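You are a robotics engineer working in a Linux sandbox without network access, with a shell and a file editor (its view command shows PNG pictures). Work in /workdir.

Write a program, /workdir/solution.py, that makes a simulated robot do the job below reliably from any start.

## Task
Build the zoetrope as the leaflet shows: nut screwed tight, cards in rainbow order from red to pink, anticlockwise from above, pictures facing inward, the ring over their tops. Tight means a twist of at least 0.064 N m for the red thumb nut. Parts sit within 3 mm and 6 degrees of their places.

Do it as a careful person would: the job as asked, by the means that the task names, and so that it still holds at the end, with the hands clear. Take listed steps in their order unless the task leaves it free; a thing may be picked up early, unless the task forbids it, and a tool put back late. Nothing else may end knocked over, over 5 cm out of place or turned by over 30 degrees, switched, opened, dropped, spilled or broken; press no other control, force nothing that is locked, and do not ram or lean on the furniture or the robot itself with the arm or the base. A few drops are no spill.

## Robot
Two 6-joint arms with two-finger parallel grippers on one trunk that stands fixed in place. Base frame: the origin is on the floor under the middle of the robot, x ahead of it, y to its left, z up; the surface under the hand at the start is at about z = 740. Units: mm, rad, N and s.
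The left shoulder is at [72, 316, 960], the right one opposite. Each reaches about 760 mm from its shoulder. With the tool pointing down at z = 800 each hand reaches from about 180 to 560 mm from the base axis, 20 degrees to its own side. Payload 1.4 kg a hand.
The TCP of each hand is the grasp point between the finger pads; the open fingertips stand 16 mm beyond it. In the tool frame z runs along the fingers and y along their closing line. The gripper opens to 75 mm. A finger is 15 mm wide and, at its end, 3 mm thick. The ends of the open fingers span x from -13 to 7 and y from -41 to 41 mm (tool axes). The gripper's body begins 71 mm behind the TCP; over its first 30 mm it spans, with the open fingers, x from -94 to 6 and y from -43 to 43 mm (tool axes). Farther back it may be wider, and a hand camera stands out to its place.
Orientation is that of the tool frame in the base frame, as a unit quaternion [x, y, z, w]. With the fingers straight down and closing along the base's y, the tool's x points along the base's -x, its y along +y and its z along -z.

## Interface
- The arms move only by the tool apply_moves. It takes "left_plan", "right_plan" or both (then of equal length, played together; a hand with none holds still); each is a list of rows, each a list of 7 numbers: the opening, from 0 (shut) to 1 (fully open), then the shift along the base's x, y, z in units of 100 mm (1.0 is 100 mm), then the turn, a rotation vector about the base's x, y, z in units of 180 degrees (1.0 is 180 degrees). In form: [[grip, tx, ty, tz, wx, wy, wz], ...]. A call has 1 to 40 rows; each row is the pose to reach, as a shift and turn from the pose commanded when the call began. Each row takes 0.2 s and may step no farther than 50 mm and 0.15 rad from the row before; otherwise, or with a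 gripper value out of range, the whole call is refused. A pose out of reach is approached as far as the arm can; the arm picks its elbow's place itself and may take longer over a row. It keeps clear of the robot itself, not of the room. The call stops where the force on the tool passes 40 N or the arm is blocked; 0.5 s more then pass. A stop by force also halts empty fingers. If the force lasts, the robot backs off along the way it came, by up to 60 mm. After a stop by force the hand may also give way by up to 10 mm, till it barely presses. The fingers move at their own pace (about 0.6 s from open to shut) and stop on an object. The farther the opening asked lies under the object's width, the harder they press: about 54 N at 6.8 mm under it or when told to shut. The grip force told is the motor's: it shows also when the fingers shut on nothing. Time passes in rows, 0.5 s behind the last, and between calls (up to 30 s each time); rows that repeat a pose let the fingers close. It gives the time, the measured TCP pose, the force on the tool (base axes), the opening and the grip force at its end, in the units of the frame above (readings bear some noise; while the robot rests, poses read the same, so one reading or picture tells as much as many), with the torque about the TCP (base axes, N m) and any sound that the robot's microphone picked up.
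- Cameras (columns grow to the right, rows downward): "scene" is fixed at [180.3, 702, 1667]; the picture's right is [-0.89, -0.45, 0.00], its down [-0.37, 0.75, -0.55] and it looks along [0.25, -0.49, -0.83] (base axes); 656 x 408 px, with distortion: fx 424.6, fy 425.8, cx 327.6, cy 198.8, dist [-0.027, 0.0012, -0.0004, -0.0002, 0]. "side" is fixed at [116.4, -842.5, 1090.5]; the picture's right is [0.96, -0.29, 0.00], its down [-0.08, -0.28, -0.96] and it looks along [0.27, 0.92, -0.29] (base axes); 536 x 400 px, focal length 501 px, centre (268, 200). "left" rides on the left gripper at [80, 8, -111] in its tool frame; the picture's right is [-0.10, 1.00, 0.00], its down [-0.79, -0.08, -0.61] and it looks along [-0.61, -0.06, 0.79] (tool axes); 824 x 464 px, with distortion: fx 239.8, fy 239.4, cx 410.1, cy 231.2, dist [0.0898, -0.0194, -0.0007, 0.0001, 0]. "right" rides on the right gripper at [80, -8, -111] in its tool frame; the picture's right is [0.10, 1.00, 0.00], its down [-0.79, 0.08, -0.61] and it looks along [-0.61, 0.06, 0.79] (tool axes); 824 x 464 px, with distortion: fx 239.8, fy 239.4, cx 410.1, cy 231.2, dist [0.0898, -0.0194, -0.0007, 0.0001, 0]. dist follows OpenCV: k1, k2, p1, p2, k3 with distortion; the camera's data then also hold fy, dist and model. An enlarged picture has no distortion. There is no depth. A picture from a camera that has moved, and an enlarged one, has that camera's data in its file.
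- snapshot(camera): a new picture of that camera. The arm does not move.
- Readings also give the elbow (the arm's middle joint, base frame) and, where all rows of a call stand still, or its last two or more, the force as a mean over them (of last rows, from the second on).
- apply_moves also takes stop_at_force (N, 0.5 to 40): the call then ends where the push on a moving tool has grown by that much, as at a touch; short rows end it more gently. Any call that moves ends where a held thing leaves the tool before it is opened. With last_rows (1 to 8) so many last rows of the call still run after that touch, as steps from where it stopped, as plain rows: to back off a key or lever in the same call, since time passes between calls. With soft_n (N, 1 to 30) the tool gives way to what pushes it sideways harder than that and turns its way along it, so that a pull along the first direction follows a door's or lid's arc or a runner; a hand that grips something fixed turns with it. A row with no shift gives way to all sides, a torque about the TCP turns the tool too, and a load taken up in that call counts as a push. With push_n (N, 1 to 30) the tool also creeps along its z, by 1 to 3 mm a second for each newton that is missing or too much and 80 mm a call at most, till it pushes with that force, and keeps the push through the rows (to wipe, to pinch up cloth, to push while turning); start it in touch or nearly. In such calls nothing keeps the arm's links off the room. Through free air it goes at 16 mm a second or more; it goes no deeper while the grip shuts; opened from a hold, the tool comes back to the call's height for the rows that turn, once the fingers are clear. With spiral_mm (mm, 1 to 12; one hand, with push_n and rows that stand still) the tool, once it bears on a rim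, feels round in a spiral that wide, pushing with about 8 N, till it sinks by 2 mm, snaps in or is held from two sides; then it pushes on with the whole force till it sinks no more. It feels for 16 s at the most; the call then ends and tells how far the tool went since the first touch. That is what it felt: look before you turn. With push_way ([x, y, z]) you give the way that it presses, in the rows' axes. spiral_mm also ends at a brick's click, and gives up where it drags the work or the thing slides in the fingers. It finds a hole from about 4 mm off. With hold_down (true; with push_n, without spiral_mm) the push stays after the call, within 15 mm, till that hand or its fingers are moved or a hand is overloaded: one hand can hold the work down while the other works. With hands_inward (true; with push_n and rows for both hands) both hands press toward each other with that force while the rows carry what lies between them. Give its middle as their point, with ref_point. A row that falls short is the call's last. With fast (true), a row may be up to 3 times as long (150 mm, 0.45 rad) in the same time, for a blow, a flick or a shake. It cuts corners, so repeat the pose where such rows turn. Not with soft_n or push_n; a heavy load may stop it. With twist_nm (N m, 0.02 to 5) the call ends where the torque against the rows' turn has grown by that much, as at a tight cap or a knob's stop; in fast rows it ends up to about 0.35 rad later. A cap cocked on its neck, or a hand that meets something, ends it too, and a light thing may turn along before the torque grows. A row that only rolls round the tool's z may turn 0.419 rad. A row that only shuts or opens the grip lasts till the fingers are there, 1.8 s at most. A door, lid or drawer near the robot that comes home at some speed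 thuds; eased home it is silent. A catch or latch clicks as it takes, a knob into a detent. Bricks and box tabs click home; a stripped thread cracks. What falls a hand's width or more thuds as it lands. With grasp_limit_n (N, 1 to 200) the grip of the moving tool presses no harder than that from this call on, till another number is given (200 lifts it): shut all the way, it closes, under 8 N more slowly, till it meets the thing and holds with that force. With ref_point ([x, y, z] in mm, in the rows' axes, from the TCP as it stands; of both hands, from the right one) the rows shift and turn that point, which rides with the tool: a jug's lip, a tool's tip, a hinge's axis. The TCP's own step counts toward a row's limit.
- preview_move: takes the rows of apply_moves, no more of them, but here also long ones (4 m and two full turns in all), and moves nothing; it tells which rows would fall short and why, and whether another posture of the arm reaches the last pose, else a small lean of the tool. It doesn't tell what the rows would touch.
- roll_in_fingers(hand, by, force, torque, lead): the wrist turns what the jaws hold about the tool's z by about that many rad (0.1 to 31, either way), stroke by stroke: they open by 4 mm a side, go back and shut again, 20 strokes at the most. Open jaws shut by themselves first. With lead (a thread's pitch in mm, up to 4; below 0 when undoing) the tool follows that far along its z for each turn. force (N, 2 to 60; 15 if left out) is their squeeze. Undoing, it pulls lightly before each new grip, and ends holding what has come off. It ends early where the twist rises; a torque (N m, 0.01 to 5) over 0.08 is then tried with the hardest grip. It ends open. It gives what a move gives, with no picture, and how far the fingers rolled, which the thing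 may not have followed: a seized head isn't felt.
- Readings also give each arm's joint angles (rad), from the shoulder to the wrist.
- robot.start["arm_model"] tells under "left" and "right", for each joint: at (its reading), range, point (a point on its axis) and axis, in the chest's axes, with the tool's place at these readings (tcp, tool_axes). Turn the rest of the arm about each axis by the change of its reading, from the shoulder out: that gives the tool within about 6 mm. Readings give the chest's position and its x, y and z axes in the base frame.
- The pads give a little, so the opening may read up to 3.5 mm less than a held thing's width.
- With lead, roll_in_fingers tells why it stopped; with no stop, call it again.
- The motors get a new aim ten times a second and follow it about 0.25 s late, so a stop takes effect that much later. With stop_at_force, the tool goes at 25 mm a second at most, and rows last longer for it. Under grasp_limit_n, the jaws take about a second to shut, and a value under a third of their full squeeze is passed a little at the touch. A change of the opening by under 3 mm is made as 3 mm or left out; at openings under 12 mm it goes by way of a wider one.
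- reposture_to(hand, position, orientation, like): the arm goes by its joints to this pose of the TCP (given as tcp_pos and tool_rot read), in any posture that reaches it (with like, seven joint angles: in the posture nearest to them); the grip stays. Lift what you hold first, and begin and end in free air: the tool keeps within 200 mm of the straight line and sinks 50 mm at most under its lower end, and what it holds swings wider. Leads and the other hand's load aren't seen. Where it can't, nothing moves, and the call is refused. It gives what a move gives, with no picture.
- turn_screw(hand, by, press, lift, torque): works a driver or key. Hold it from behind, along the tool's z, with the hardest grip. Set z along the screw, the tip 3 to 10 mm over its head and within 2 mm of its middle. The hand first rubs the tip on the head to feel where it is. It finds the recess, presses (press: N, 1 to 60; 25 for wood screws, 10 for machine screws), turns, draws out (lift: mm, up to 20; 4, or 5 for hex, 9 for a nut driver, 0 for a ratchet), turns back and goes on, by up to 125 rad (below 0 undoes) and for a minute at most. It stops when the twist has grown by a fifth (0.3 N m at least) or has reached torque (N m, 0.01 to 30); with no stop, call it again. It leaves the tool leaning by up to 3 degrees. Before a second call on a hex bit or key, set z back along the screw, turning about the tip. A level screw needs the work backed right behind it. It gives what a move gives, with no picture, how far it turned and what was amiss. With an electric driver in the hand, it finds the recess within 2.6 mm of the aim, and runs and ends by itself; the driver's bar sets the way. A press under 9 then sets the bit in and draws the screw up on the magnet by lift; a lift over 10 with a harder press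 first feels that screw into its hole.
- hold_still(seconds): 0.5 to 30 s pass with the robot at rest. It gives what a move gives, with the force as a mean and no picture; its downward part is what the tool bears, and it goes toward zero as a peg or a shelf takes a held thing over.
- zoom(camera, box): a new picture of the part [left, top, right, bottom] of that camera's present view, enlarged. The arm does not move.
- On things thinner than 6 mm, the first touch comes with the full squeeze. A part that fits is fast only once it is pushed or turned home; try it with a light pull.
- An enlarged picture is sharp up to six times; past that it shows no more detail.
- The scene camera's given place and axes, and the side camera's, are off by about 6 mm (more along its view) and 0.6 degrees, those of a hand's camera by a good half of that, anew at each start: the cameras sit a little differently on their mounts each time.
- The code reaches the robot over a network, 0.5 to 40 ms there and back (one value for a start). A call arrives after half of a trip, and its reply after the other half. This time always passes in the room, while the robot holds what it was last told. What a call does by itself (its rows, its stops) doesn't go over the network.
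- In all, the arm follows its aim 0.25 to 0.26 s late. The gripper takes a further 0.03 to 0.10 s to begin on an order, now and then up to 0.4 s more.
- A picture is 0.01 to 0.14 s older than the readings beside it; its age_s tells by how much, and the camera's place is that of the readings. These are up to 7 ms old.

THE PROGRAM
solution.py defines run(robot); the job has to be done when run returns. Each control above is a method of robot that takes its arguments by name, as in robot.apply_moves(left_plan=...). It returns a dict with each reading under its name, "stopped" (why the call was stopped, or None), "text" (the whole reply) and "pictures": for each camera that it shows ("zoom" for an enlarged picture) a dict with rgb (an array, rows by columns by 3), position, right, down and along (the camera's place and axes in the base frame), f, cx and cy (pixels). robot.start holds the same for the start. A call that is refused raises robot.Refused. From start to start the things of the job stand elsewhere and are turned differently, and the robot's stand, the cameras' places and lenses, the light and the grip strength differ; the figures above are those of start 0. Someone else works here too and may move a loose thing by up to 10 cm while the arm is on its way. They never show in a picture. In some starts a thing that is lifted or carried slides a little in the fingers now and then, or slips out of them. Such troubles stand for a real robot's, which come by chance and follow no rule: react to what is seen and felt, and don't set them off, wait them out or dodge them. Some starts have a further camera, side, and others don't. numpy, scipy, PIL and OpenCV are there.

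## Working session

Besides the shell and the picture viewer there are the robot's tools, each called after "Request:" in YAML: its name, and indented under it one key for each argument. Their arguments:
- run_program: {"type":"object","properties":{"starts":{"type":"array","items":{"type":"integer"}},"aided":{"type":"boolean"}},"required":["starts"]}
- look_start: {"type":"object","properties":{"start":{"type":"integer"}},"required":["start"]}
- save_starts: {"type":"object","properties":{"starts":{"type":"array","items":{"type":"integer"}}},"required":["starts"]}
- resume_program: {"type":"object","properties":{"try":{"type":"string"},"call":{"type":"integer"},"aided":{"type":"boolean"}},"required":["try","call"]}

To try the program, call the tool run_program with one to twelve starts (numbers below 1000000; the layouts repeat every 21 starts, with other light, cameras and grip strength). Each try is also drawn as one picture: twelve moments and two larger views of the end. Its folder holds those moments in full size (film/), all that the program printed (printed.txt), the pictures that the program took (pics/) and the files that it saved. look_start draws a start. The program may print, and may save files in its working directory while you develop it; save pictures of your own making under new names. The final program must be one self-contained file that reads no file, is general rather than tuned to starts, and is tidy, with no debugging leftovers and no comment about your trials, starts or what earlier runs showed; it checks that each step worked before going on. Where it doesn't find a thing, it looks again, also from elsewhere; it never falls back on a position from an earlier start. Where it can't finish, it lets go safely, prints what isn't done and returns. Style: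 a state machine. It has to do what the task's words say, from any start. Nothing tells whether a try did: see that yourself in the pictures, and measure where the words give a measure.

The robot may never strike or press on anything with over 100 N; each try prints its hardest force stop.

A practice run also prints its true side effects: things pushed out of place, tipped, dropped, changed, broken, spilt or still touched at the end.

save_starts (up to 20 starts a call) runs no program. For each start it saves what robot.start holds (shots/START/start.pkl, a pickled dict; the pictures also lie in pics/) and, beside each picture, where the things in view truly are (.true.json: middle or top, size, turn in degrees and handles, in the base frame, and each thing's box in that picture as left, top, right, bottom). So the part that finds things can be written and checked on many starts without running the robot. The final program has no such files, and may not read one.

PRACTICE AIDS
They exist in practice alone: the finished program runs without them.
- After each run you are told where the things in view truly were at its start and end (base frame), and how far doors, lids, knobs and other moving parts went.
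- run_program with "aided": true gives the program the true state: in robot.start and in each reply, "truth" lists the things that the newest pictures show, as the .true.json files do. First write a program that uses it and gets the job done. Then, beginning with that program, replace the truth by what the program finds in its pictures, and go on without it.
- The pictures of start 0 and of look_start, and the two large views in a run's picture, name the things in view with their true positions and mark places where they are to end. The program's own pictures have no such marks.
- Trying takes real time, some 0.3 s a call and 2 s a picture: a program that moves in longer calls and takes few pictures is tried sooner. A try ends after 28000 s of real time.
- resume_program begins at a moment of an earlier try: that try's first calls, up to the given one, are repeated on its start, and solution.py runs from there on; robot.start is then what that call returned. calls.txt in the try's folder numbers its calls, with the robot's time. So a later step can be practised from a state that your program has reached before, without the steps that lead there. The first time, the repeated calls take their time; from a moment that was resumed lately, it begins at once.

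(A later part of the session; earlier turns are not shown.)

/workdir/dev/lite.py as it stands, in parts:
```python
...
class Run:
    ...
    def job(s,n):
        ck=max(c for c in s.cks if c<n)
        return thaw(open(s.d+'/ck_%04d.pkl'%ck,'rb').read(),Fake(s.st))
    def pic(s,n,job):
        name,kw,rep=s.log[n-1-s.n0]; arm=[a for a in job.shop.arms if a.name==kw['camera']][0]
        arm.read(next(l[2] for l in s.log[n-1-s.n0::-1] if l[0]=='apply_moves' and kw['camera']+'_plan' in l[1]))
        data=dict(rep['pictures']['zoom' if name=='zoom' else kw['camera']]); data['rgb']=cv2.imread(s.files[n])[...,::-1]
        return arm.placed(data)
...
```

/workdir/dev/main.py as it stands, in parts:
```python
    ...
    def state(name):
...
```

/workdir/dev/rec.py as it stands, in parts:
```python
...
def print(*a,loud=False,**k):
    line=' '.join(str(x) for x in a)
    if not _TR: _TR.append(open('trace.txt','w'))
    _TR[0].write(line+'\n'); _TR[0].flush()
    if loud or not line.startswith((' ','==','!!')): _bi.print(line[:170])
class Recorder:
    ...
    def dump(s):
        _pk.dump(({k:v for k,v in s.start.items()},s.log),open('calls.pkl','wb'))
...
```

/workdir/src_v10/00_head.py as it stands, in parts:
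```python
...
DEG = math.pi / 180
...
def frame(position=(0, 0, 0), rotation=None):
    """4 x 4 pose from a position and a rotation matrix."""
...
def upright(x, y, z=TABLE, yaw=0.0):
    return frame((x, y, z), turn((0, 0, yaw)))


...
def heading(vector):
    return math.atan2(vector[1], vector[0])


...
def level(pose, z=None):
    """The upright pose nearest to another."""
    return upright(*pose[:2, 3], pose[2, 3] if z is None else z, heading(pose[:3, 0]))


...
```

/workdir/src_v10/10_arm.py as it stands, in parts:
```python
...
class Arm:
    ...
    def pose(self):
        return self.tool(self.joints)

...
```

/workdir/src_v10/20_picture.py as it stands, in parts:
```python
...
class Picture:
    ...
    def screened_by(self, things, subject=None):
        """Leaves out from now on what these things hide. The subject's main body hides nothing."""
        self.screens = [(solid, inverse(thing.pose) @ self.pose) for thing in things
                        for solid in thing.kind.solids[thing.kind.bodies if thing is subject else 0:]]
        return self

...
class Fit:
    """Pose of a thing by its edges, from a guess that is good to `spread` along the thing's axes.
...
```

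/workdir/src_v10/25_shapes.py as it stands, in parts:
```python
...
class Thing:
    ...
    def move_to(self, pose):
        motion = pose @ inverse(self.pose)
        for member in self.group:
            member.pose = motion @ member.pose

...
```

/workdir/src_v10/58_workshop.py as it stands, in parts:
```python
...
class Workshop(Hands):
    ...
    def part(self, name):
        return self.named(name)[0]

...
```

View /workdir/runs/052_start16/film.png

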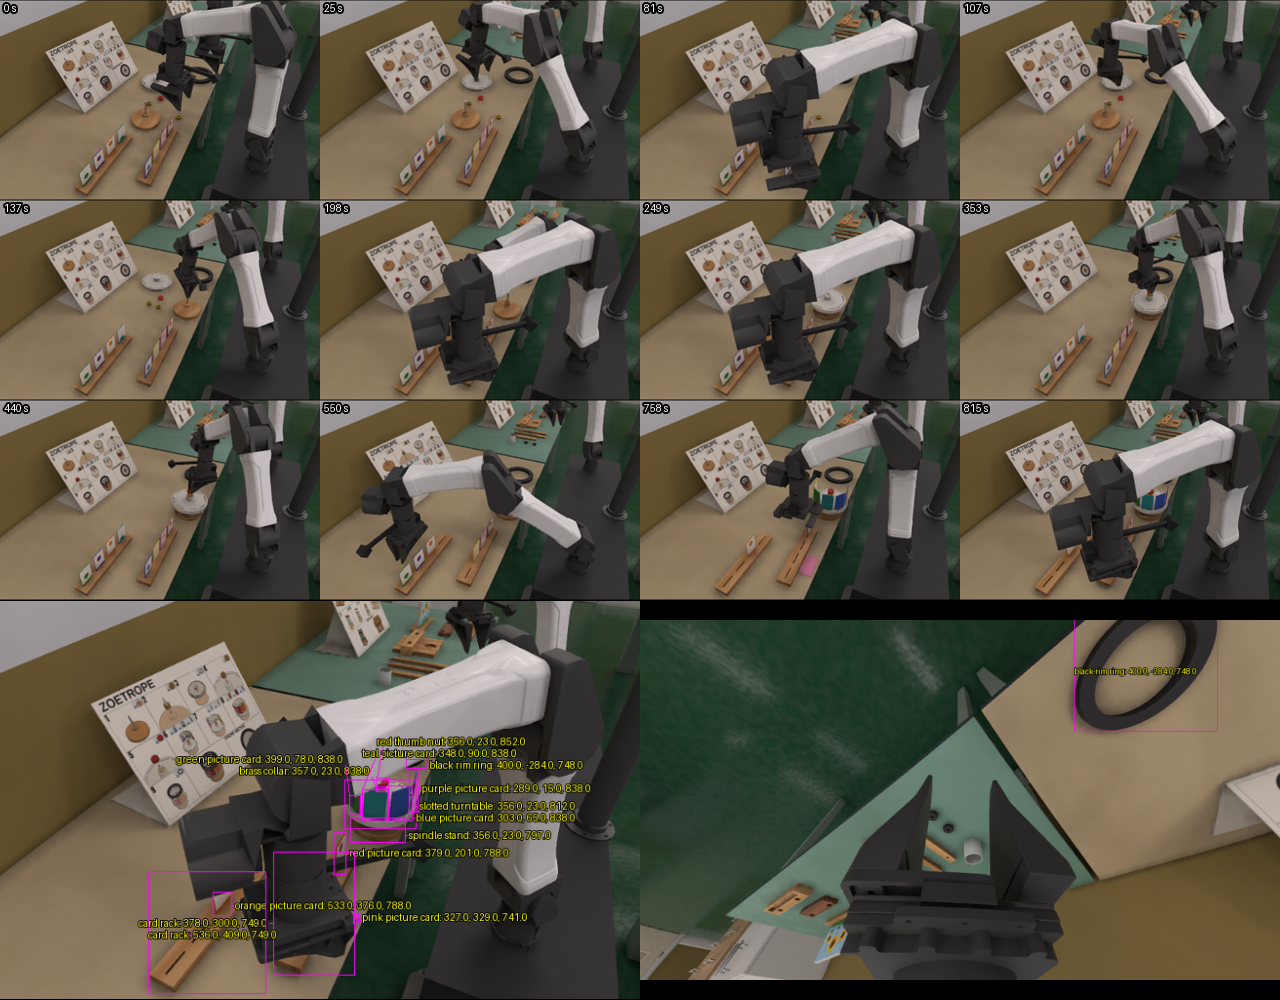

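```bash
cd /workdir && for d in runs/052_start{14,19,20,43,45} runs/051_start{88,70,116,101,96}; do echo $d; grep "ring_miss ->" $d/trace.txt | cut -c1-100; done; head -c 600 shots/0/*scene*.true.json 2>/dev/null || ls shots/0 shots/0/pics; sed -n 40,70p dev/off.py
```

```text
runs/052_start14
  [677] ring_miss -> [-0.55 -1.42 -2.64] lag [-0.04 -0.66  2.7 ]
  [681] ring_miss -> [-0.51  0.53 -2.26] lag [-0.06 -1.29  2.59]
  [685] ring_miss -> [-0.49  1.02 -1.59] lag [ 0.95 -0.21 -0.19]
runs/052_start19
  [689] ring_miss -> [-2.63 -3.1  -4.42] lag [-0.39  0.42  3.1 ]
  [693] ring_miss -> [-0.22  1.09 -4.7 ] lag [-0.61  1.    2.94]
  [697] ring_miss -> [-0.48  0.44 -4.72] lag [-1.13  1.49  3.34]
  [701] ring_miss -> [-1.98  3.95 -3.  ] lag [ 0.94  0.97 -0.13]
  [742] ring_miss -> [-2.42  0.04 -4.27] lag [-0.16  1.84  3.44]
  [746] ring_miss -> [ 0.52 -0.73 -4.48] lag [0.38 0.88 3.4 ]
  [750] ring_miss -> [ 3.12  2.38 -2.17] lag [ 0.26  0.15 -0.11]
  [793] ring_miss -> [-2.35 -0.16 -4.24] lag [0.13 0.85 3.3 ]
  [797] ring_miss -> [ 0.06  0.13 -4.29] lag [0.52 0.85 3.31]
  [801] ring_miss -> [ 0.61  0.79 -2.26] lag [ 0.06  0.43 -0.79]
runs/052_start20
  [684] ring_miss -> [-1.22 -2.26 -4.74] lag [-1.33  0.16  2.88]
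  [688] ring_miss -> [ 0.29  0.14 -4.27] lag [-0.78  0.34  3.03]
  [692] ring_miss -> [ 0.73  1.34 -3.16] lag [ 0.11  0.42 -1.39]
runs/052_start43
  [920] ring_miss -> [-0.7  -2.89 -2.19] lag [-1.25 -1.04  2.7 ]
  [924] ring_miss -> [ 0.82  1.11 -2.01] lag [-0.17 -0.45  3.  ]
  [928] ring_miss -> [-1.4  -0.23 -2.49] lag [-1.29 -0.74  2.95]
  [932] ring_miss -> [-0.05  0.57 -2.36] lag [-1.41 -0.65  3.14]
  [936] ring_miss -> [-0.19  1.56 -0.88] lag [-0.24  0.09 -1.18]
runs/052_start45
  [681] ring_miss -> [-4.27 -2.2  -5.61] lag [1.47 1.13 3.49]
  [685] ring_miss -> [-0.88 -0.42 -5.18] lag [ 1.13 -0.33  3.84]
  [689] ring_miss -> [ 0.08  0.17 -5.41] lag [ 1.06 -0.07  3.35]
  [693] ring_miss -> [-2.41  3.46 -3.74] lag [ 2.06 -0.78  0.54]
  [732] ring_miss -> [-1.57  1.13 -4.07] lag [-0.26 -0.36  2.7 ]
  [736] ring_miss -> [ 0.19  0.05 -3.72] lag [-0.21 -0.4   2.42]
  [740] ring_miss -> [ 0.64 -0.17 -1.42] lag [-1.25 -0.71 -1.24]
runs/051_start88
  [692] ring_miss -> [-4.25 -0.44 -3.97] lag [-0.8   0.03  2.91]
  [696] ring_miss -> [-1.73  1.34 -4.18] lag [-1.76  1.11  3.17]
  [700] ring_miss -> [-0.1   0.89 -4.15] lag [-1.18  1.54  2.68]
  [704] ring_miss -> [ 0.35  2.09 -2.74] lag [-0.51  1.2  -1.1 ]
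  [733] ring_miss -> [-2.73 -0.91 -3.17] lag [-0.99  0.01  2.83]
  [737] ring_miss -> [ 0.13  0.22 -2.72] lag [-0.52 -0.09  3.21]
  [741] ring_miss -> [ 1.35  1.03 -0.62] lag [ 0.59 -0.07 -1.66]
runs/051_start70
  [686] ring_miss -> [-4.09 -2.48 -2.04] lag [-1.68 -0.31  3.22]
  [690] ring_miss -> [ 0.12  1.55 -2.16] lag [-1.06  0.3   3.31]
  [694] ring_miss -> [-0.23  0.53 -2.16] lag [-0.6   0.48  3.34]
  [698] ring_miss -> [ 0.49  2.26 -1.44] lag [1.49 1.47 0.42]
  [742] ring_miss -> [-1.21 -0.03 -2.62] lag [-0.12  0.64  2.6 ]
  [746] ring_miss -> [ 0.28  0.14 -2.44] lag [-0.63  0.11  2.39]
  [750] ring_miss -> [ 0.89  1.03 -0.26] lag [ 0.21  1.43 -0.98]
runs/051_start116
  [744] ring_miss -> [-2.46  1.85 -3.18] lag [-2.06  0.38  3.  ]
  [748] ring_miss -> [ 0.71 -0.14 -2.69] lag [-1.2   0.44  3.67]
  [752] ring_miss -> [ 1.39 -0.94 -3.18] lag [-0.35  0.62 -1.46]
runs/051_start101
  [652] ring_miss -> [-1.99  2.49 -2.5 ] lag [-0.8   0.78  2.7 ]
  [656] ring_miss -> [ 0.73 -0.57 -2.61] lag [0.1  0.4  2.62]
  [660] ring_miss -> [-0.15 -0.2  -2.56] lag [0.17 0.37 2.83]
  [664] ring_miss -> [-0.46 -0.72 -1.17] lag [-0.87  0.84 -1.92]
runs/051_start96
  [641] ring_miss -> [-1.76 -2.68 -2.63] lag [-0.28 -0.23  3.09]
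  [645] ring_miss -> [-0.48  0.52 -2.69] lag [ 0.1  -0.36  3.28]
  [649] ring_miss -> [-0.66  1.33 -1.7 ] lag [0.96 0.42 0.39]
shots/0:
pics
start.pkl

shots/0/pics:
000_left.json
000_left.png
000_left.true.json
000_right.json
000_right.png
000_right.true.json
000_scene.json
000_scene.png
000_scene.true.json
000_side.json
000_side.png
000_side.true.json
    for pose,ol in items:
        ic=inverse(p.pose if camera is None else camera)@pose
        for o in ol(inverse(ic)[:3,3]):
            seen=carry(ic,o.points); px=p.pixels(seen)[p.shows(seen,margin)]; allp.append(px)
            for u in px: cv2.circle(im,tuple(((u+.5)*scale*16-8).round().astype(int)),20,(0,255,0),-1,cv2.LINE_AA,4)
        if reach:
            sg=Sighting.of_edges(p,ic,ol,reach,margin)
            for u in sg.targets: cv2.circle(im,tuple(((u+.5)*scale*16-8).round().astype(int)),14,(255,0,255),-1,cv2.LINE_AA,4)
    if crop:
        px=np.vstack(allp)
        if len(px):
            lo=np.maximum(0,(px.min(0)-crop)*scale).astype(int); hi=((px.max(0)+crop)*scale).astype(int); im=im[lo[1]:hi[1],lo[0]:hi[0]]
    return im
def tile(ims,cols,path='/workdir/tmp/m.png',size=None):
    if size: ims=[cv2.resize(i,None,fx=min(size[0]/i.shape[1],size[1]/i.shape[0]),fy=min(size[0]/i.shape[1],size[1]/i.shape[0]),interpolation=cv2.INTER_AREA) for i in ims]
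    h=max(i.shape[0] for i in ims); w=max(i.shape[1] for i in ims)
    ims=[np.pad(i,((0,h-i.shape[0]),(0,w-i.shape[1]),(0,0))) for i in ims]
    while len(ims)%cols: ims.append(ims[0]*0)
    cv2.imwrite(path,np.vstack([np.hstack(ims[i:i+cols]) for i in range(0,len(ims),cols)])[...,::-1])
def replay(d,ck):
    """job of a checkpoint, and the run's pictures located by its calibration"""
    d='/workdir/runs/'+d
    st,log=pickle.load(open(d+'/calls.pkl','rb'))
    job=thaw(open(d+'/ck_%04d.pkl'%ck,'rb').read(),Fake(st))
    arms,pics,log=load(d); job.hands=getattr(job,'shop',None) or job.hands; A={a.name:a for a in job.hands.arms}
    for p in pics.values(): p.arm=A[p.arm.name]; p.locate()
    return job,pics,log
```

```bash
cd /workdir && cat > tmp/r1.py <<'E'
import sys; sys.path.insert(0,'/workdir/dev')
from lite import *
import lite
out=[]
for d in sorted(glob.glob('/workdir/runs/04[89]_*')+glob.glob('/workdir/runs/05*')):
    name=os.path.basename(d)
    if name.startswith('049'): continue
    R=Run(name)
    ms=list(re.finditer(r'\[(\d+)\] fit look nut step .*? at \[(.*?)\]\n\s+\[(\d+)\] fit ring_miss ring step .*? at \[(.*?)\]\n.*\n.*ring_miss -> \[(.*?)\] lag \[(.*?)\]',R.trace))
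    if ms: print(name)
    for m in ms:
        n=int(m[3]); job=R.job(n); shop=job.shop; p=R.pic(n,job); ring=shop.part('ring'); nut=shop.part('nut')
        nut.move_to(upright(*[float(x) for x in m[2].split()],heading(nut.pose[:3,0])))
        ring.pose=upright(*[float(x) for x in m[4].split()])
        p.screened_by(shop.things,ring)
        fit=Fit(p,ring.pose,ring_outlines,(4,4,4,0.1,0.1,1e-4),3); ring.pose=fit.pose
        T=p.tool; ax=level(T@frame(rotation=np.diag([-1.,1,-1])))[:3,:3]
        miss=np.array([float(x) for x in m[5].split()]); lag=np.array([float(x) for x in m[6].split()])
        print('  ',n,job.state[:5],p.arm.name,'ring in hand axes',ax.T@(ring.place-T[:3,3]),'normal',(ax.T@fit.pose[:3,2])[:2]/DEG,'miss',ax.T@miss,'lag',ax.T@lag,'share %.2f'%fit.share)
        out.append((name,n,job.state))
pickle.dump(out,open('/workdir/tmp/ringlooks.pkl','wb'))
E
python3 tmp/r1.py
```

```text
048_start42
   604 fit_r right ring in hand axes [  7.44  69.07 -17.6 ] normal [ 0.6  -1.07] miss [-1.78  0.12 -3.22] lag [-1.13  1.45  3.  ] share 0.96
   608 fit_r right ring in hand axes [  7.42  68.99 -17.87] normal [ 0.64 -0.85] miss [-0.44 -1.08 -3.84] lag [-0.57  0.44  3.41] share 0.93
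   612 fit_r right ring in hand axes [  7.49  68.96 -17.81] normal [ 0.38 -0.86] miss [ 1.46 -0.64 -4.13] lag [-0.52  0.21  3.28] share 0.94
   616 fit_r right ring in hand axes [  7.5   68.99 -17.7 ] normal [ 0.26 -0.94] miss [-0.25 -0.3  -2.82] lag [-1.2   0.14  3.34] share 0.91
   620 check right ring in hand axes [  7.7   69.35 -47.65] normal [ 0.78 -0.05] miss [ 0.46  0.84 -1.63] lag [0.75 0.53 0.82] share 0.96
048_start50
   695 fit_r right ring in hand axes [  7.38  69.39 -17.24] normal [-0.04 -0.82] miss [-2.25 -2.8  -3.64] lag [0.39 1.03 2.91] share 0.90
   699 fit_r right ring in hand axes [  7.34  69.35 -17.33] normal [ 0.14 -0.79] miss [-0.17  0.21 -3.73] lag [0.6  0.58 2.98] share 0.90
   703 check right ring in hand axes [  5.35  68.93 -47.23] normal [0.06 0.08] miss [-0.47  0.97 -3.55] lag [1.35 1.2  0.79] share 0.93
048_start51
   685 fit_r right ring in hand axes [  8.31  69.44 -17.62] normal [-0.61 -0.77] miss [-2.61 -1.87 -4.2 ] lag [-0.53  1.55  2.9 ] share 0.77
   689 fit_r right ring in hand axes [  8.29  69.48 -17.59] normal [-0.47 -0.88] miss [-0.41  0.33 -3.76] lag [-0.78  1.3   3.08] share 0.76
   693 check right ring in hand axes [  9.11  70.21 -46.04] normal [0.07 0.11] miss [ 0.49  2.19 -2.76] lag [-0.26  1.47 -0.42] share 0.81
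   722 fit_r left ring in hand axes [  6.85  69.42 -18.72] normal [-0.12 -0.47] miss [-0.09 -0.82 -3.35] lag [-1.33  1.13  2.8 ] share 0.96
   726 check left ring in hand axes [  8.51  72.01 -44.13] normal [0.13 0.1 ] miss [-0.09  2.81 -1.22] lag [-1.43  0.47 -2.3 ] share 0.96
   768 fit_r left ring in hand axes [  7.44  69.17 -17.56] normal [-0.19 -0.2 ] miss [-1.91 -0.2  -3.14] lag [-2.12  0.6   2.59] share 0.96
   772 fit_r left ring in hand axes [  7.44  69.19 -17.47] normal [-0.15 -0.25] miss [ 0.28 -0.3  -2.79] lag [-1.62  0.63  2.68] share 0.97
   776 check left ring in hand axes [  8.19  68.39 -43.91] normal [0.15 0.13] miss [ 0.86  0.37 -1.06] lag [-0.31  1.1  -1.69] share 0.96
048_start65
   731 fit_r right ring in hand axes [  7.1   68.98 -19.49] normal [ 0.55 -0.42] miss [-3.34 -2.1  -4.17] lag [-0.5   0.98  3.02] share 0.97
   735 fit_r right ring in hand axes [  7.22  68.95 -19.59] normal [ 0.2  -0.31] miss [ 0.46  0.44 -5.46] lag [-0.14  1.06  3.05] share 0.96
   739 check right ring in hand axes [  6.8   67.53 -47.37] normal [ 0.14 -0.31] miss [ 0.1   0.85 -3.75] lag [ 0.    1.21 -0.52] share 0.97
050_start48
   639 fit_r right ring in hand axes [  6.74  69.28 -17.21] normal [ 0.39 -1.25] miss [-2.1  -0.63 -2.5 ] lag [-1.41 -0.21  3.1 ] share 0.94
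   643 fit_r right ring in hand axes [  6.73  69.23 -17.36] normal [ 0.38 -1.1 ] miss [-0.45 -0.4  -2.38] lag [-1.7  -0.69  3.3 ] share 0.91
   647 check right ring in hand axes [  5.5   71.15 -45.03] normal [0.32 0.2 ] miss [-0.61  1.48 -1.47] lag [-0.67  0.5  -1.11] share 0.98
050_start54
   723 fit_r right ring in hand axes [  8.47  69.43 -18.34] normal [-0.44 -0.42] miss [4.59 4.65 7.21] lag [ 0.2  -0.19  3.7 ] share 0.91
   756 fit_r right ring in hand axes [  8.23  69.49 -18.  ] normal [ 0.12 -0.93] miss [-2.82 -2.17 -2.35] lag [-2.51  0.3   3.  ] share 0.90
   760 fit_r right ring in hand axes [  8.24  69.46 -17.93] normal [ 0.13 -0.96] miss [ 0.5   0.1  -2.26] lag [-1.77  0.25  3.01] share 0.91
   764 check right ring in hand axes [  7.97  69.64 -45.11] normal [ 0.21 -0.14] miss [ 0.4   0.44 -1.48] lag [-0.62 -0.66 -1.15] share 0.95
050_start95
   767 fit_r left ring in hand axes [  6.56 -69.37 -18.55] normal [0.15 0.77] miss [-3.52  2.78 -3.94] lag [-1.75  0.8   2.91] share 0.88
   771 fit_r left ring in hand axes [  6.49 -69.33 -18.56] normal [0.27 0.73] miss [ 0.15 -0.43 -3.81] lag [-1.2   0.55  3.06] share 0.90
   775 check left ring in hand axes [  6.33 -74.06 -45.77] normal [0.27 0.35] miss [-0.15 -4.8  -1.96] lag [-1.12  0.48 -1.31] share 0.86
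   818 fit_r left ring in hand axes [  7.78  69.07 -17.79] normal [ 0.11 -0.55] miss [-3.18 -0.66 -3.54] lag [-2.31  0.61  2.81] share 1.00
   822 fit_r left ring in hand axes [  7.82  69.13 -17.67] normal [-0.11 -0.58] miss [ 2.05 -0.25 -4.07] lag [-0.41  0.65  2.78] share 0.97
   826 fit_r left ring in hand axes [  7.79  69.13 -17.54] normal [-0.07 -0.69] miss [-0.4   0.28 -3.58] lag [-0.62  0.63  2.62] share 0.99
   830 check left ring in hand axes [  9.03  67.76 -44.29] normal [0.2  0.13] miss [-0.    0.46 -1.78] lag [-1.91  0.5  -1.27] share 0.98
051_start101
   652 fit_r left ring in hand axes [  7.3  -69.11 -17.52] normal [0.02 0.65] miss [-2.9   1.32 -2.5 ] lag [-1.07  0.33  2.7 ] share 0.87
   656 fit_r left ring in hand axes [  7.26 -69.12 -17.46] normal [0.15 0.74] miss [ 0.91 -0.18 -2.61] lag [-0.09  0.4   2.62] share 0.88
   660 fit_r left ring in hand axes [  7.27 -69.14 -17.45] normal [0.16 0.78] miss [-0.04 -0.25 -2.56] lag [-0.02  0.41  2.83] share 0.90
   664 check left ring in hand axes [  7.81 -69.71 -44.31] normal [0.33 0.24] miss [-0.08 -0.85 -1.17] lag [-1.16  0.35 -1.92] share 0.86
051_start116
   744 fit_r left ring in hand axes [  6.81 -69.05 -18.  ] normal [-0.28  0.78] miss [-2.95  0.88 -3.18] lag [-2.06 -0.36  3.  ] share 0.82
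   748 fit_r left ring in hand axes [  6.83 -68.99 -18.19] normal [-0.27  0.65] miss [ 0.71  0.12 -2.69] lag [-1.28 -0.01  3.67] share 0.85
   752 check left ring in hand axes [ 10.55 -69.17 -45.35] normal [0.14 0.39] miss [ 1.63 -0.4  -3.18] lag [-0.54  0.46 -1.46] share 0.88
051_start70
   686 fit_r right ring in hand axes [  6.15  69.33 -17.18] normal [ 0.09 -1.14] miss [-3.42 -3.35 -2.04] lag [-1.57 -0.68  3.22] share 0.94
   690 fit_r right ring in hand axes [  6.17  69.34 -17.03] normal [-0.06 -1.23] miss [-0.24  1.54 -2.16] lag [-1.1   0.05  3.31] share 0.97
   694 fit_r right ring in hand axes [  6.12  69.38 -16.91] normal [ 0.02 -1.33] miss [-0.34  0.46 -2.16] lag [-0.69  0.33  3.34] share 0.97
   698 check right ring in hand axes [  5.17  69.99 -46.32] normal [0.14 0.2 ] miss [-0.03  2.31 -1.44] lag [1.12 1.77 0.42] share 0.96
   742 fit_r left ring in hand axes [  6.46  69.13 -16.92] normal [-0.06 -0.77] miss [-0.99 -0.7  -2.62] lag [-0.46  0.47  2.6 ] share 0.99
   746 fit_r left ring in hand axes [  6.48  69.14 -16.77] normal [-0.12 -0.89] miss [ 0.16  0.27 -2.44] lag [-0.58 -0.26  2.39] share 0.99
   750 check left ring in hand axes [  7.17  69.45 -44.43] normal [0.23 0.27] miss [ 0.18  1.35 -0.26] lag [-0.61  1.31 -0.98] share 0.99
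051_start88
   692 fit_r right ring in hand axes [  6.65  69.12 -17.93] normal [ 0.14 -0.59] miss [-3.33 -2.67 -3.97] lag [-0.69 -0.41  2.91] share 0.96
   696 fit_r right ring in hand axes [  6.58  69.06 -18.12] normal [ 0.39 -0.45] miss [-2.18  0.19 -4.18] lag [-2.08 -0.02  3.17] share 0.94
   700 fit_r right ring in hand axes [  6.57  69.13 -17.81] normal [ 0.44 -0.71] miss [-0.57  0.69 -4.15] lag [-1.83  0.66  2.68] share 0.96
   704 check right ring in hand axes [  5.57  69.53 -44.51] normal [0.24 0.37] miss [-0.83  1.95 -2.74] lag [-1.08  0.74 -1.1 ] share 0.98
   733 fit_r left ring in hand axes [  7.38  68.96 -16.03] normal [-0.26 -0.81] miss [-1.84 -2.21 -3.17] lag [-0.85 -0.51  2.83] share 0.97
   737 fit_r left ring in hand axes [  7.31  69.   -15.93] normal [-0.12 -0.94] miss [-0.    0.26 -2.72] lag [-0.4  -0.35  3.21] share 0.97
   741 check left ring in hand axes [  7.22  70.05 -42.62] normal [0.31 0.18] miss [ 0.62  1.58 -0.62] lag [ 0.54  0.24 -1.66] share 0.96
051_start96
   641 fit_r right ring in hand axes [  8.    69.54 -17.66] normal [ 0.15 -0.84] miss [-2.1  -2.43 -2.63] lag [-0.31 -0.19  3.09] share 0.91
   645 fit_r right ring in hand axes [  7.95  69.53 -17.65] normal [ 0.17 -0.86] miss [-0.41  0.58 -2.69] lag [ 0.05 -0.37  3.28] share 0.89
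   649 check right ring in hand axes [  5.58  69.05 -47.08] normal [ 0.2  -0.16] miss [-0.48  1.4  -1.7 ] lag [1.01 0.29 0.39] share 0.93
052_start14
   677 fit_r right ring in hand axes [  6.56  68.98 -17.49] normal [-0.01 -0.85] miss [-1.38 -0.64 -2.64] lag [-0.49 -0.45  2.7 ] share 0.74
   681 fit_r right ring in hand axes [  6.58  68.98 -17.48] normal [-0.09 -0.88] miss [-0.    0.74 -2.26] lag [-0.94 -0.89  2.59] share 0.72
   685 check right ring in hand axes [  6.12  69.73 -45.68] normal [ 0.33 -0.5 ] miss [ 0.35  1.08 -1.59] lag [ 0.54 -0.81 -0.19] share 0.76
052_start19
   689 fit_r right ring in hand axes [  7.27  68.9  -18.03] normal [ 0.22 -0.41] miss [-2.96 -2.78 -4.42] lag [-0.34  0.46  3.1 ] share 0.94
   693 fit_r right ring in hand axes [  7.28  68.86 -18.12] normal [ 0.17 -0.34] miss [-0.09  1.11 -4.7 ] lag [-0.49  1.06  2.94] share 0.93
   697 fit_r right ring in hand axes [  7.2   68.87 -18.12] normal [ 0.38 -0.34] miss [-0.43  0.49 -4.72] lag [-0.95  1.61  3.34] share 0.93
   701 check right ring in hand axes [  4.21  71.08 -46.61] normal [0.23 0.2 ] miss [-1.52  4.15 -3.  ] lag [ 1.04  0.86 -0.13] share 0.97
   742 fit_r left ring in hand axes [  6.96  69.11 -18.46] normal [-0.24 -0.65] miss [-1.88 -1.53 -4.27] lag [-1.31  1.3   3.44] share 1.00
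   746 fit_r left ring in hand axes [  6.99  69.07 -18.62] normal [-0.36 -0.5 ] miss [ 0.87 -0.23 -4.48] lag [-0.27  0.92  3.4 ] share 1.00
   750 check left ring in hand axes [  7.43  73.47 -46.59] normal [0.19 0.11] miss [ 0.88  3.82 -2.17] lag [ 0.1   0.28 -0.11] share 0.98
   793 fit_r left ring in hand axes [  6.82  68.95 -17.01] normal [-0.16 -0.75] miss [-1.71 -1.62 -4.24] lag [-0.44  0.74  3.3 ] share 0.94
   797 fit_r left ring in hand axes [  6.81  68.93 -17.08] normal [-0.14 -0.7 ] miss [-0.04  0.14 -4.29] lag [-0.14  0.99  3.31] share 0.94
   801 check left ring in hand axes [  6.67  69.58 -44.53] normal [0.2  0.18] miss [-0.03  1.   -2.26] lag [-0.23  0.37 -0.79] share 0.96
052_start20
   684 fit_r right ring in hand axes [  6.67  69.4  -17.34] normal [ 0.18 -0.91] miss [-0.87 -2.42 -4.74] lag [-1.34 -0.04  2.88] share 0.96
   688 fit_r right ring in hand axes [  6.65  69.4  -17.25] normal [ 0.16 -0.97] miss [ 0.27  0.18 -4.27] lag [-0.82  0.22  3.03] share 0.97
   692 check right ring in hand axes [  6.59  70.14 -44.41] normal [-0.06  0.15] miss [ 0.53  1.43 -3.16] lag [ 0.05  0.43 -1.39] share 1.00
052_start43
   920 fit_r right ring in hand axes [  6.83  69.3  -17.55] normal [-0.15 -1.21] miss [-1.85 -2.33 -2.19] lag [-1.57 -0.42  2.7 ] share 0.87
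   924 fit_r right ring in hand axes [  6.84  69.3  -17.56] normal [-0.26 -1.15] miss [ 1.21  0.66 -2.01] lag [-0.34 -0.34  3.  ] share 0.87
   928 fit_r right ring in hand axes [  6.86  69.32 -17.49] normal [-0.29 -1.24] miss [-1.37  0.38 -2.49] lag [-1.48 -0.13  2.95] share 0.85
   932 fit_r right ring in hand axes [  6.82  69.33 -17.45] normal [-0.25 -1.25] miss [ 0.19  0.54 -2.36] lag [-1.55  0.    3.14] share 0.85
   936 check right ring in hand axes [  7.24  70.31 -44.94] normal [0.2  0.05] miss [ 0.48  1.5  -0.88] lag [-0.18  0.18 -1.18] share 0.85
052_start45
   681 fit_r right ring in hand axes [  6.39  68.97 -17.44] normal [-0.33 -0.89] miss [-4.8  -0.04 -5.61] lag [1.82 0.34 3.49] share 0.81
   685 fit_r right ring in hand axes [  6.3   68.9  -17.81] normal [ 0.06 -0.65] miss [-0.97  0.02 -5.18] lag [ 0.86 -0.8   3.84] share 0.84
   689 fit_r right ring in hand axes [  6.3   68.91 -17.74] normal [ 0.07 -0.7 ] miss [ 0.15  0.12 -5.41] lag [ 0.91 -0.54  3.35] share 0.83
   693 check right ring in hand axes [  4.42  73.91 -46.37] normal [-0.62  0.04] miss [-0.6   4.17 -3.74] lag [ 1.49 -1.62  0.54] share 0.86
   732 fit_r left ring in hand axes [  6.17  69.35 -19.3 ] normal [-0.11 -0.47] miss [-1.93 -0.18 -4.07] lag [ 0.04 -0.44  2.7 ] share 0.96
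   736 fit_r left ring in hand axes [  6.13  69.37 -19.22] normal [-0.14 -0.53] miss [ 0.11  0.16 -3.72] lag [ 0.11 -0.44  2.42] share 0.97
   740 check left ring in hand axes [  7.28  69.12 -46.02] normal [-0.08 -0.42] miss [ 0.6   0.29 -1.42] lag [-0.48 -1.35 -1.24] share 0.98
```

```bash
cd /workdir && awk '/pick\(left blue card/{f=1} f{print} /take_in -> True/{if(f)exit}' runs/052_start43/trace.txt | grep -v "fit look turntable" | cut -c1-150 | head -150
```

```text
 [360 t=515] pick(left blue card tilt0 lean0)
   [364] fit look rack step [-1.84  0.79  0.29] [ 0.01 -0.04 -0.07] share 1.00 at [358.07 332.17 740.29]
   [365] fit standing_card blue step [ 0.23  0.02 -0.03] [-2.05  0.02  0.07] share 0.94
   [367] fit look rack step [ 0.16 -0.05  0.71] [-0.01 -0.08 -0.1 ] share 1.00 at [358.16 332.31 740.71]
   [368] fit standing_card blue step [ 0.03  0.11 -0.03] [-1.99  0.01  0.15] share 0.98
== checkpoint 375 t=538 next: insert_card (cpu 2)
   [377] fit look_at_load blue step [ 0.71 -0.04 -4.23] [-0.03 -1.23 -0.02] share 0.97
   [378] fit slots share 1.00 at [373.25  11.07 793.77] yaw -42.3
 [379 t=549] aim_card(blue card, 0)
   [381] fit look_at_load blue step [ 0.03  0.03 -0.11] [ 0.13 -0.17  0.02] share 0.92
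   [382] fit slots share 1.00 at [374.84  12.4  793.77] yaw -42.1
  [382] card_corners -> [-20.55  -2.2    4.75  25.02  -2.31  11.08] lag [1.98 1.86 1.21]
   [384] fit look_at_load blue step [ 0.03  0.04 -0.03] [ 0.09 -0.04  0.01] share 0.92
   [385] fit slots share 1.00 at [374.89  12.36 793.9 ] yaw -42.1
  [385] card_corners -> [-21.08  -1.04   3.24  24.48  -1.16   9.56] lag [1.35 2.18 1.1 ]
   [387] fit look_at_load blue step [-0.05  0.08 -0.08] [ 0.06  0.15 -0.01] share 0.95
   [388] fit slots share 1.00 at [374.32  12.19 794.08] yaw -42.2
  [388] card_corners -> [-20.57   1.83   2.46  25.01   1.75   8.69] lag [2.3  1.91 0.26]
   [390] fit look_at_load blue step [0.01 0.09 0.02] [0.12 0.06 0.01] share 0.95
   [391] fit slots share 1.00 at [374.3   11.6  794.57] yaw -42.2
  [391] card_corners -> [-20.58   0.79   1.86  24.97   0.65   8.29] lag [ 2.59  1.64 -0.97]
   [393] fit look_at_load blue step [ 0.14  0.05 -0.09] [ 0.08 -0.15  0.  ] share 0.95
   [394] fit slots share 1.00 at [374.31  12.08 794.29] yaw -42.1
  [394] card_corners -> [-19.81  -0.54   3.79  25.72  -0.32  10.35] lag [ 2.33  1.71 -0.76]
   [396] fit look_at_load blue step [-0.01  0.03 -0.05] [ 0.11 -0.04  0.02] share 0.95
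   [397] fit slots share 1.00 at [374.32  12.   794.29] yaw -42.1
  [397] card_corners -> [-19.83  -0.52   3.87  25.69  -0.33  10.48] lag [ 1.93  1.3  -0.33]
  [397] aim_card -> True lag [ 1.93  1.3  -0.33]
  [397] card_corners -> [-19.83  -0.52   3.87  25.69  -0.33  10.48] lag [ 1.93  1.3  -0.33]
   [400] fit slots share 0.99 at [373.97  11.48 793.4 ] yaw -47.7
  [400] card_corners -> [-21.56   0.77  -3.61  24.38   3.18  -3.48] lag [1.19 1.5  4.09]
  [400] enter_slot -> False lag [1.19 1.5  4.09]
   [402] fit slots share 1.00 at [374.8   12.13 794.81] yaw -47.4
  [402] lift_card -> True lag [ 2.38  1.69 -0.87]
   [404] fit look_at_load blue step [-0.13 -0.04  0.2 ] [-0.05  0.16 -0.01] share 0.97
   [405] fit slots share 1.00 at [374.6   11.91 794.36] yaw -47.3
 [406 t=567] aim_card(blue card, 0)
   [408] fit look_at_load blue step [-0.03  0.07  0.02] [0.13 0.01 0.02] share 0.95
   [409] fit slots share 1.00 at [374.86  12.08 794.09] yaw -47.3
  [409] card_corners -> [-20.85  -0.2    4.8   24.7   -0.06  11.17] lag [2.31 1.08 1.64]
  [409] aim_card -> True lag [2.31 1.08 1.64]
  [409] card_corners -> [-20.85  -0.2    4.8   24.7   -0.06  11.17] lag [2.31 1.08 1.64]
   [412] fit slots share 0.99 at [373.61  10.91 793.58] yaw -51.5
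  [412] card_corners -> [-24.59   3.2   -3.25  21.39   4.59  -3.32] lag [2.11 1.46 4.71]
  [412] enter_slot -> False lag [2.11 1.46 4.71]
   [414] fit slots share 1.00 at [373.55  10.75 794.71] yaw -51.4
  [414] lift_card -> True lag [ 2.83  0.88 -1.89]
   [416] fit look_at_load blue step [-0.45 -0.04 -3.18] [-0.13  0.02 -0.  ] share 0.92
   [417] fit slots share 1.00 at [374.66  12.12 794.42] yaw -51.1
 [418 t=580] aim_card(blue card, 0.6)
   [420] fit look_at_load blue step [ 0.02  0.08 -0.12] [ 0.13 -0.02  0.03] share 0.95
   [421] fit slots share 1.00 at [374.86  12.17 794.14] yaw -51.1
  [421] card_corners -> [-20.61   0.91   4.45  24.92   0.84  11.02] lag [1.82 0.77 1.74]
  [421] aim_card -> True lag [1.82 0.77 1.74]
  [421] card_corners -> [-20.61   0.91   4.45  24.92   0.84  11.02] lag [1.82 0.77 1.74]
   [424] fit slots share 0.99 at [374.21  11.74 793.53] yaw -57.0
  [424] card_corners -> [-22.     1.44  -3.43  23.92   4.14  -3.45] lag [1.82 1.89 4.48]
  [424] enter_slot -> False lag [1.82 1.89 4.48]
   [426] fit slots share 1.00 at [374.04  11.29 795.11] yaw -57.0
  [426] lift_card -> True lag [ 2.52  0.19 -0.65]
   [428] fit look_at_load blue step [-0.   -0.14 -0.02] [ 0.12 -0.05 -0.02] share 0.97
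   [429] fit slots share 1.00 at [374.52  12.24 794.56] yaw -56.8
 [430 t=592] aim_card(blue card, -0.6)
   [432] fit look_at_load blue step [ 0.1   0.03 -0.07] [ 0.11 -0.13  0.02] share 0.92
   [433] fit slots share 1.00 at [374.89  11.73 794.13] yaw -56.8
  [433] card_corners -> [-21.16  -1.     2.68  24.39  -1.03   9.14] lag [ 1.61  0.57 -0.41]
   [435] fit look_at_load blue step [-0.06  0.07  0.01] [0.13 0.15 0.03] share 0.95
   [436] fit slots share 1.00 at [375.08  12.32 794.07] yaw -56.8
  [436] card_corners -> [-20.32   0.06   3.89  25.23  -0.1   10.29] lag [ 2.07  0.82 -0.07]
   [438] fit look_at_load blue step [-0.02  0.07  0.02] [ 0.13 -0.01  0.03] share 0.95
   [439] fit slots share 1.00 at [374.92  12.12 794.36] yaw -56.8
  [439] card_corners -> [-19.82  -0.07   3.91  25.69  -0.08  10.62] lag [2.62 0.35 0.7 ]
   [441] fit look_at_load blue step [ 0.09  0.05 -0.07] [ 0.1  -0.15  0.03] share 0.92
   [442] fit slots share 1.00 at [374.33  11.42 794.25] yaw -56.9
  [442] card_corners -> [-21.1   -0.56   3.57  24.45  -0.45  10.01] lag [2.55 0.45 0.7 ]
  [442] aim_card -> True lag [2.55 0.45 0.7 ]
  [442] card_corners -> [-21.1   -0.56   3.57  24.45  -0.45  10.01] lag [2.55 0.45 0.7 ]
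   [445] fit slots share 0.99 at [374.18  11.46 793.87] yaw -59.0
  [445] card_corners -> [-27.25   2.23  -3.62  18.74   1.88  -3.98] lag [2.02 2.7  4.36]
  [445] enter_slot -> False lag [2.02 2.7  4.36]
   [447] fit slots share 0.99 at [374.06  11.53 794.79] yaw -58.9
  [447] lift_card -> True lag [ 2.34  2.42 -1.43]
   [449] fit look_at_load blue step [-0.06 -0.14  0.  ] [ 0.08  0.12 -0.02] share 0.97
   [450] fit slots share 1.00 at [374.75  12.04 794.45] yaw -58.7
 [451 t=608] aim_card(blue card, 1.2)
   [453] fit look_at_load blue step [-0.02  0.08  0.07] [0.1  0.04 0.02] share 0.92
   [454] fit slots share 1.00 at [374.28  11.48 794.1 ] yaw -58.8
  [454] card_corners -> [-20.87   1.07   2.69  24.68   1.04   9.13] lag [2.03 0.62 0.63]
  [454] aim_card -> True lag [2.03 0.62 0.63]
  [454] card_corners -> [-20.87   1.07   2.69  24.68   1.04   9.13] lag [2.03 0.62 0.63]
   [457] fit slots share 0.99 at [374.3   11.62 793.63] yaw -64.1
  [457] card_corners -> [-21.86   1.17  -3.5   24.09   3.26  -3.5 ] lag [2.11 1.19 4.56]
  [457] enter_slot -> False lag [2.11 1.19 4.56]
   [459] fit slots share 1.00 at [374.05  11.62 794.78] yaw -64.1
  [459] lift_card -> True lag [ 2.33  0.72 -0.71]
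   [461] fit look_at_load blue step [ 0.03 -0.1  -0.1 ] [ 0.06  0.01 -0.02] share 1.00
   [462] fit slots share 1.00 at [374.31  11.47 794.65] yaw -64.1
 [463 t=620] aim_card(blue card, -1.2)
   [465] fit look_at_load blue step [ 0.09  0.01 -0.07] [ 0.12 -0.15  0.03] share 0.95
   [466] fit slots share 1.00 at [374.45  11.59 794.25] yaw -64.1
  [466] card_corners -> [-19.53  -1.09   3.89  25.98  -1.05  10.57] lag [1.72 0.44 1.56]
  [466] aim_card -> True lag [1.72 0.44 1.56]
  [466] card_corners -> [-19.53  -1.09   3.89  25.98  -1.05  10.57] lag [1.72 0.44 1.56]
   [469] fit slots share 0.99 at [373.8   11.18 793.53] yaw -69.4
  [469] card_corners -> [-24.12   1.97  -3.59  21.83   4.2   -3.52] lag [3.23 2.26 4.17]
  [469] enter_slot -> False lag [3.23 2.26 4.17]
   [471] fit slots share 1.00 at [373.83  10.96 795.  ] yaw -69.3
  [471] lift_card -> True lag [ 3.79  0.8  -0.57]
!! TROUBLE at call 471
insert_card: the blue card does not go into its slot
== checkpoint 473 t=630 next: take_card (cpu 0)
== checkpoint 473 t=630 next: insert_card (cpu 0)
   [475] fit look_at_load blue step [-0.07 -0.08  0.02] [ 0.    0.11 -0.01] share 0.97
   [476] fit slots share 1.00 at [374.86  12.24 794.56] yaw -69.1
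 [477 t=634] aim_card(blue card, 0)
   [479] fit look_at_load blue step [ 0.02  0.05 -0.02] [ 0.1  -0.07  0.03] share 0.92
   [480] fit slots share 1.00 at [375.18  12.29 794.02] yaw -69.1
  [480] card_corners -> [-20.44   0.15   4.88  25.09   0.16  11.38] lag [1.77 1.75 1.23]
  [480] aim_card -> True lag [1.77 1.75 1.23]
  [480] card_corners -> [-20.44   0.15   4.88  25.09   0.16  11.38] lag [1.77 1.75 1.23]
   [483] fit slots share 0.97 at [373.95  10.96 793.27] yaw -74.2
  [483] card_corners -> [-26.12   1.61  -3.56  19.84   3.64  -3.56] lag [3.25 2.92 4.09]
  [483] enter_slot -> False lag [3.25 2.92 4.09]
   [485] fit slots share 1.00 at [373.83  10.74 794.99] yaw -74.0
  [485] lift_card -> True lag [3.92 0.74 0.06]
   [487] fit look_at_load blue step [-0.03 -0.14  0.06] [ 0.23  0.02 -0.01] share 0.92
   [488] fit slots share 0.99 at [374.97  12.28 794.71] yaw -73.8
 [489 t=646] aim_card(blue card, 0)
   [491] fit look_at_load blue step [0.01 0.06 0.06] [0.11 0.01 0.03] share 0.92
   [492] fit slots share 1.00 at [375.11  12.02 793.95] yaw -73.8
  [492] card_corners -> [-21.12   0.58   3.94  24.44   0.61  10.3 ] lag [2.8  0.25 0.99]
   [494] fit look_at_load blue step [ 0.05  0.05 -0.04] [ 0.09 -0.11  0.03] share 0.95
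   [495] fit slots share 1.00 at [375.46  11.71 794.77] yaw -73.8
  [495] card_corners -> [-21.05  -0.93   1.74  24.49  -0.88   8.26] lag [ 2.99  1.1  -0.01]
   [497] fit look_at_load blue step [-0.04  0.05 -0.03] [0.1  0.04 0.03] share 0.90
   [498] fit slots share 1.00 at [375.18  11.9  794.54] yaw -73.8
  [498] card_corners -> [-20.66  -0.22   3.41  24.87  -0.25   9.98] lag [ 2.95  1.62 -0.2 ]
  [498] aim_card -> True lag [ 2.95  1.62 -0.2 ]
  [498] card_corners -> [-20.66  -0.22   3.41  24.87  -0.25   9.98] lag [ 2.95  1.62 -0.2 ]
   [501] fit slots share 0.98 at [373.85  10.78 793.36] yaw -76.4
  [501] card_corners -> [-28.46   2.72  -3.64  17.54   2.7   -3.69] lag [2.69 2.02 3.64]
  [501] enter_slot -> False lag [2.69 2.02 3.64]
   [503] fit slots share 0.99 at [374.69  11.87 794.9 ] yaw -76.1
  [503] lift_card -> True lag [ 3.66  1.73 -0.88]
   [505] fit look_at_load blue step [-0.02 -0.07  0.06] [ 0.15  0.05 -0.  ] share 1.00
   [506] fit slots share 1.00 at [375.24  12.31 794.69] yaw -75.9
 [507 t=660] aim_card(blue card, 0.6)
   [509] fit look_at_load blue step [-0.06  0.09  0.06] [0.14 0.14 0.02] share 0.95
   [510] fit slots share 1.00 at [375.1   12.21 793.89] yaw -75.9
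  [510] card_corners -> [-23.19   1.07   4.22  22.4    1.04  10.3 ] lag [2.56 1.52 1.19]
```

```bash
cd /workdir && awk '/\[507 t=660\]/{f=1} f{print} /take_in -> True/{if(f)exit}' runs/052_start43/trace.txt | grep -v "fit look turntable" | cut -c1-150 | head -60; cat tmp/v.py; grep -h -B1 "enter_slot -> False" runs/04[5-8]*/trace.txt runs/05*/trace.txt | grep card_corners | cut -c1-120
```

```text
 [507 t=660] aim_card(blue card, 0.6)
   [509] fit look_at_load blue step [-0.06  0.09  0.06] [0.14 0.14 0.02] share 0.95
   [510] fit slots share 1.00 at [375.1   12.21 793.89] yaw -75.9
  [510] card_corners -> [-23.19   1.07   4.22  22.4    1.04  10.3 ] lag [2.56 1.52 1.19]
   [512] fit look_at_load blue step [ 0.11  0.05 -0.04] [ 0.09 -0.19  0.03] share 0.92
   [513] fit slots share 1.00 at [374.88  11.63 794.17] yaw -76.0
  [513] card_corners -> [-20.9   -0.07   1.65  24.62  -0.13   8.28] lag [ 2.29  2.1  -0.35]
   [515] fit look_at_load blue step [-0.09  0.08  0.05] [0.11 0.14 0.03] share 0.92
   [516] fit slots share 1.00 at [373.85  10.65 794.3 ] yaw -76.2
  [516] card_corners -> [-20.65   1.06   3.17  24.87   1.15   9.81] lag [ 2.1   1.53 -0.51]
   [518] fit look_at_load blue step [-0.04  0.07  0.04] [0.17 0.05 0.03] share 0.95
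   [519] fit slots share 1.00 at [374.02  10.91 794.17] yaw -76.2
  [519] card_corners -> [-20.31   0.48   4.74  25.24   0.4   11.17] lag [2.26 1.53 0.6 ]
  [519] aim_card -> True lag [2.26 1.53 0.6 ]
  [519] card_corners -> [-20.31   0.48   4.74  25.24   0.4   11.17] lag [2.26 1.53 0.6 ]
   [522] fit slots share 1.00 at [373.96  11.09 794.26] yaw -79.5
  [522] card_corners -> [-21.9    0.46  -8.53  24.1    0.99  -7.94] lag [ 0.36 -0.1   1.68]
  [522] enter_slot -> True lag [ 0.36 -0.1   1.68]
== checkpoint 522 t=669 next: seat_card (cpu 4)
  [523] card_corners -> [-22.9    0.28 -18.6   23.1    0.39 -18.38] lag [0.41 0.11 1.51]
== checkpoint 526 t=674 next: check_part (cpu 0)
   [527] fit slots share 0.99 at [374.28  11.63 794.7 ] yaw -79.9
   [528] fit standing_card blue step [-0.01 -0.02 -0.92] [-1.69  0.   -0.12] share 0.88
  [528] take_in -> True lag [ 0.63 -0.14 -0.92]
import sys; sys.path.insert(0,'/workdir/dev')
from lite import *
R=Run(sys.argv[1]); ims=[]
for n in [int(x) for x in sys.argv[2].split(',')]:
    im=np.clip(cv2.imread(R.files[n])[...,::-1]*1.3,0,255).astype(np.uint8).copy(); cv2.putText(im,str(n),(5,25),0,0.9,(255,255,0),2); ims.append(im)
tile(ims,int(sys.argv[3]),size=(int(sys.argv[4]),int(sys.argv[4])))
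  [422] card_corners -> [ 24.01   1.76  -2.49 -21.81  -2.03  -0.93] lag [2.49 1.38 5.16]
  [695] card_corners -> [ 11.29  -3.91  -5.76 -34.67  -3.07  -3.88] lag [ 5.79 -3.08  6.1 ]
  [559] card_corners -> [-20.55  -2.75  -4.33  25.44  -1.85  -3.88] lag [ 0.61 -1.08  4.37]
  [393] card_corners -> [-24.48   0.89  -4.38  21.52   1.42  -4.67] lag [0.62 2.23 3.33]
  [411] card_corners -> [-25.39   1.45  -4.    20.61   1.82  -4.29] lag [0.5  2.19 3.8 ]
  [430] card_corners -> [-22.61  -3.26  -2.72  23.38  -3.61  -2.  ] lag [-0.47 -1.32  4.61]
  [677] card_corners -> [ 24.79  -2.77  -5.4  -21.2   -3.24  -4.6 ] lag [-0.73  0.7   3.44]
  [476] card_corners -> [ 23.53  -0.1   -4.49 -22.47   0.15  -4.27] lag [-1.79  0.1   3.64]
  [400] card_corners -> [-21.56   0.77  -3.61  24.38   3.18  -3.48] lag [1.19 1.5  4.09]
  [412] card_corners -> [-24.59   3.2   -3.25  21.39   4.59  -3.32] lag [2.11 1.46 4.71]
  [424] card_corners -> [-22.     1.44  -3.43  23.92   4.14  -3.45] lag [1.82 1.89 4.48]
  [445] card_corners -> [-27.25   2.23  -3.62  18.74   1.88  -3.98] lag [2.02 2.7  4.36]
  [457] card_corners -> [-21.86   1.17  -3.5   24.09   3.26  -3.5 ] lag [2.11 1.19 4.56]
  [469] card_corners -> [-24.12   1.97  -3.59  21.83   4.2   -3.52] lag [3.23 2.26 4.17]
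  [483] card_corners -> [-26.12   1.61  -3.56  19.84   3.64  -3.56] lag [3.25 2.92 4.09]
  [501] card_corners -> [-28.46   2.72  -3.64  17.54   2.7   -3.69] lag [2.69 2.02 3.64]
  [721] card_corners -> [-27.11   0.77  -5.56  18.88   1.43  -5.82] lag [4.25 1.43 3.77]
  [748] card_corners -> [-24.65   1.83  -4.42  21.32   3.44  -4.54] lag [3.99 0.24 4.56]
  [803] card_corners -> [-23.64   1.43  -4.28  22.32   3.26  -4.36] lag [0.69 0.77 3.69]
```

```bash
cd /workdir && python3 tmp/v.py 052_start43 396,397,400,412,416,424 3 640
```

```text
(no output)
```

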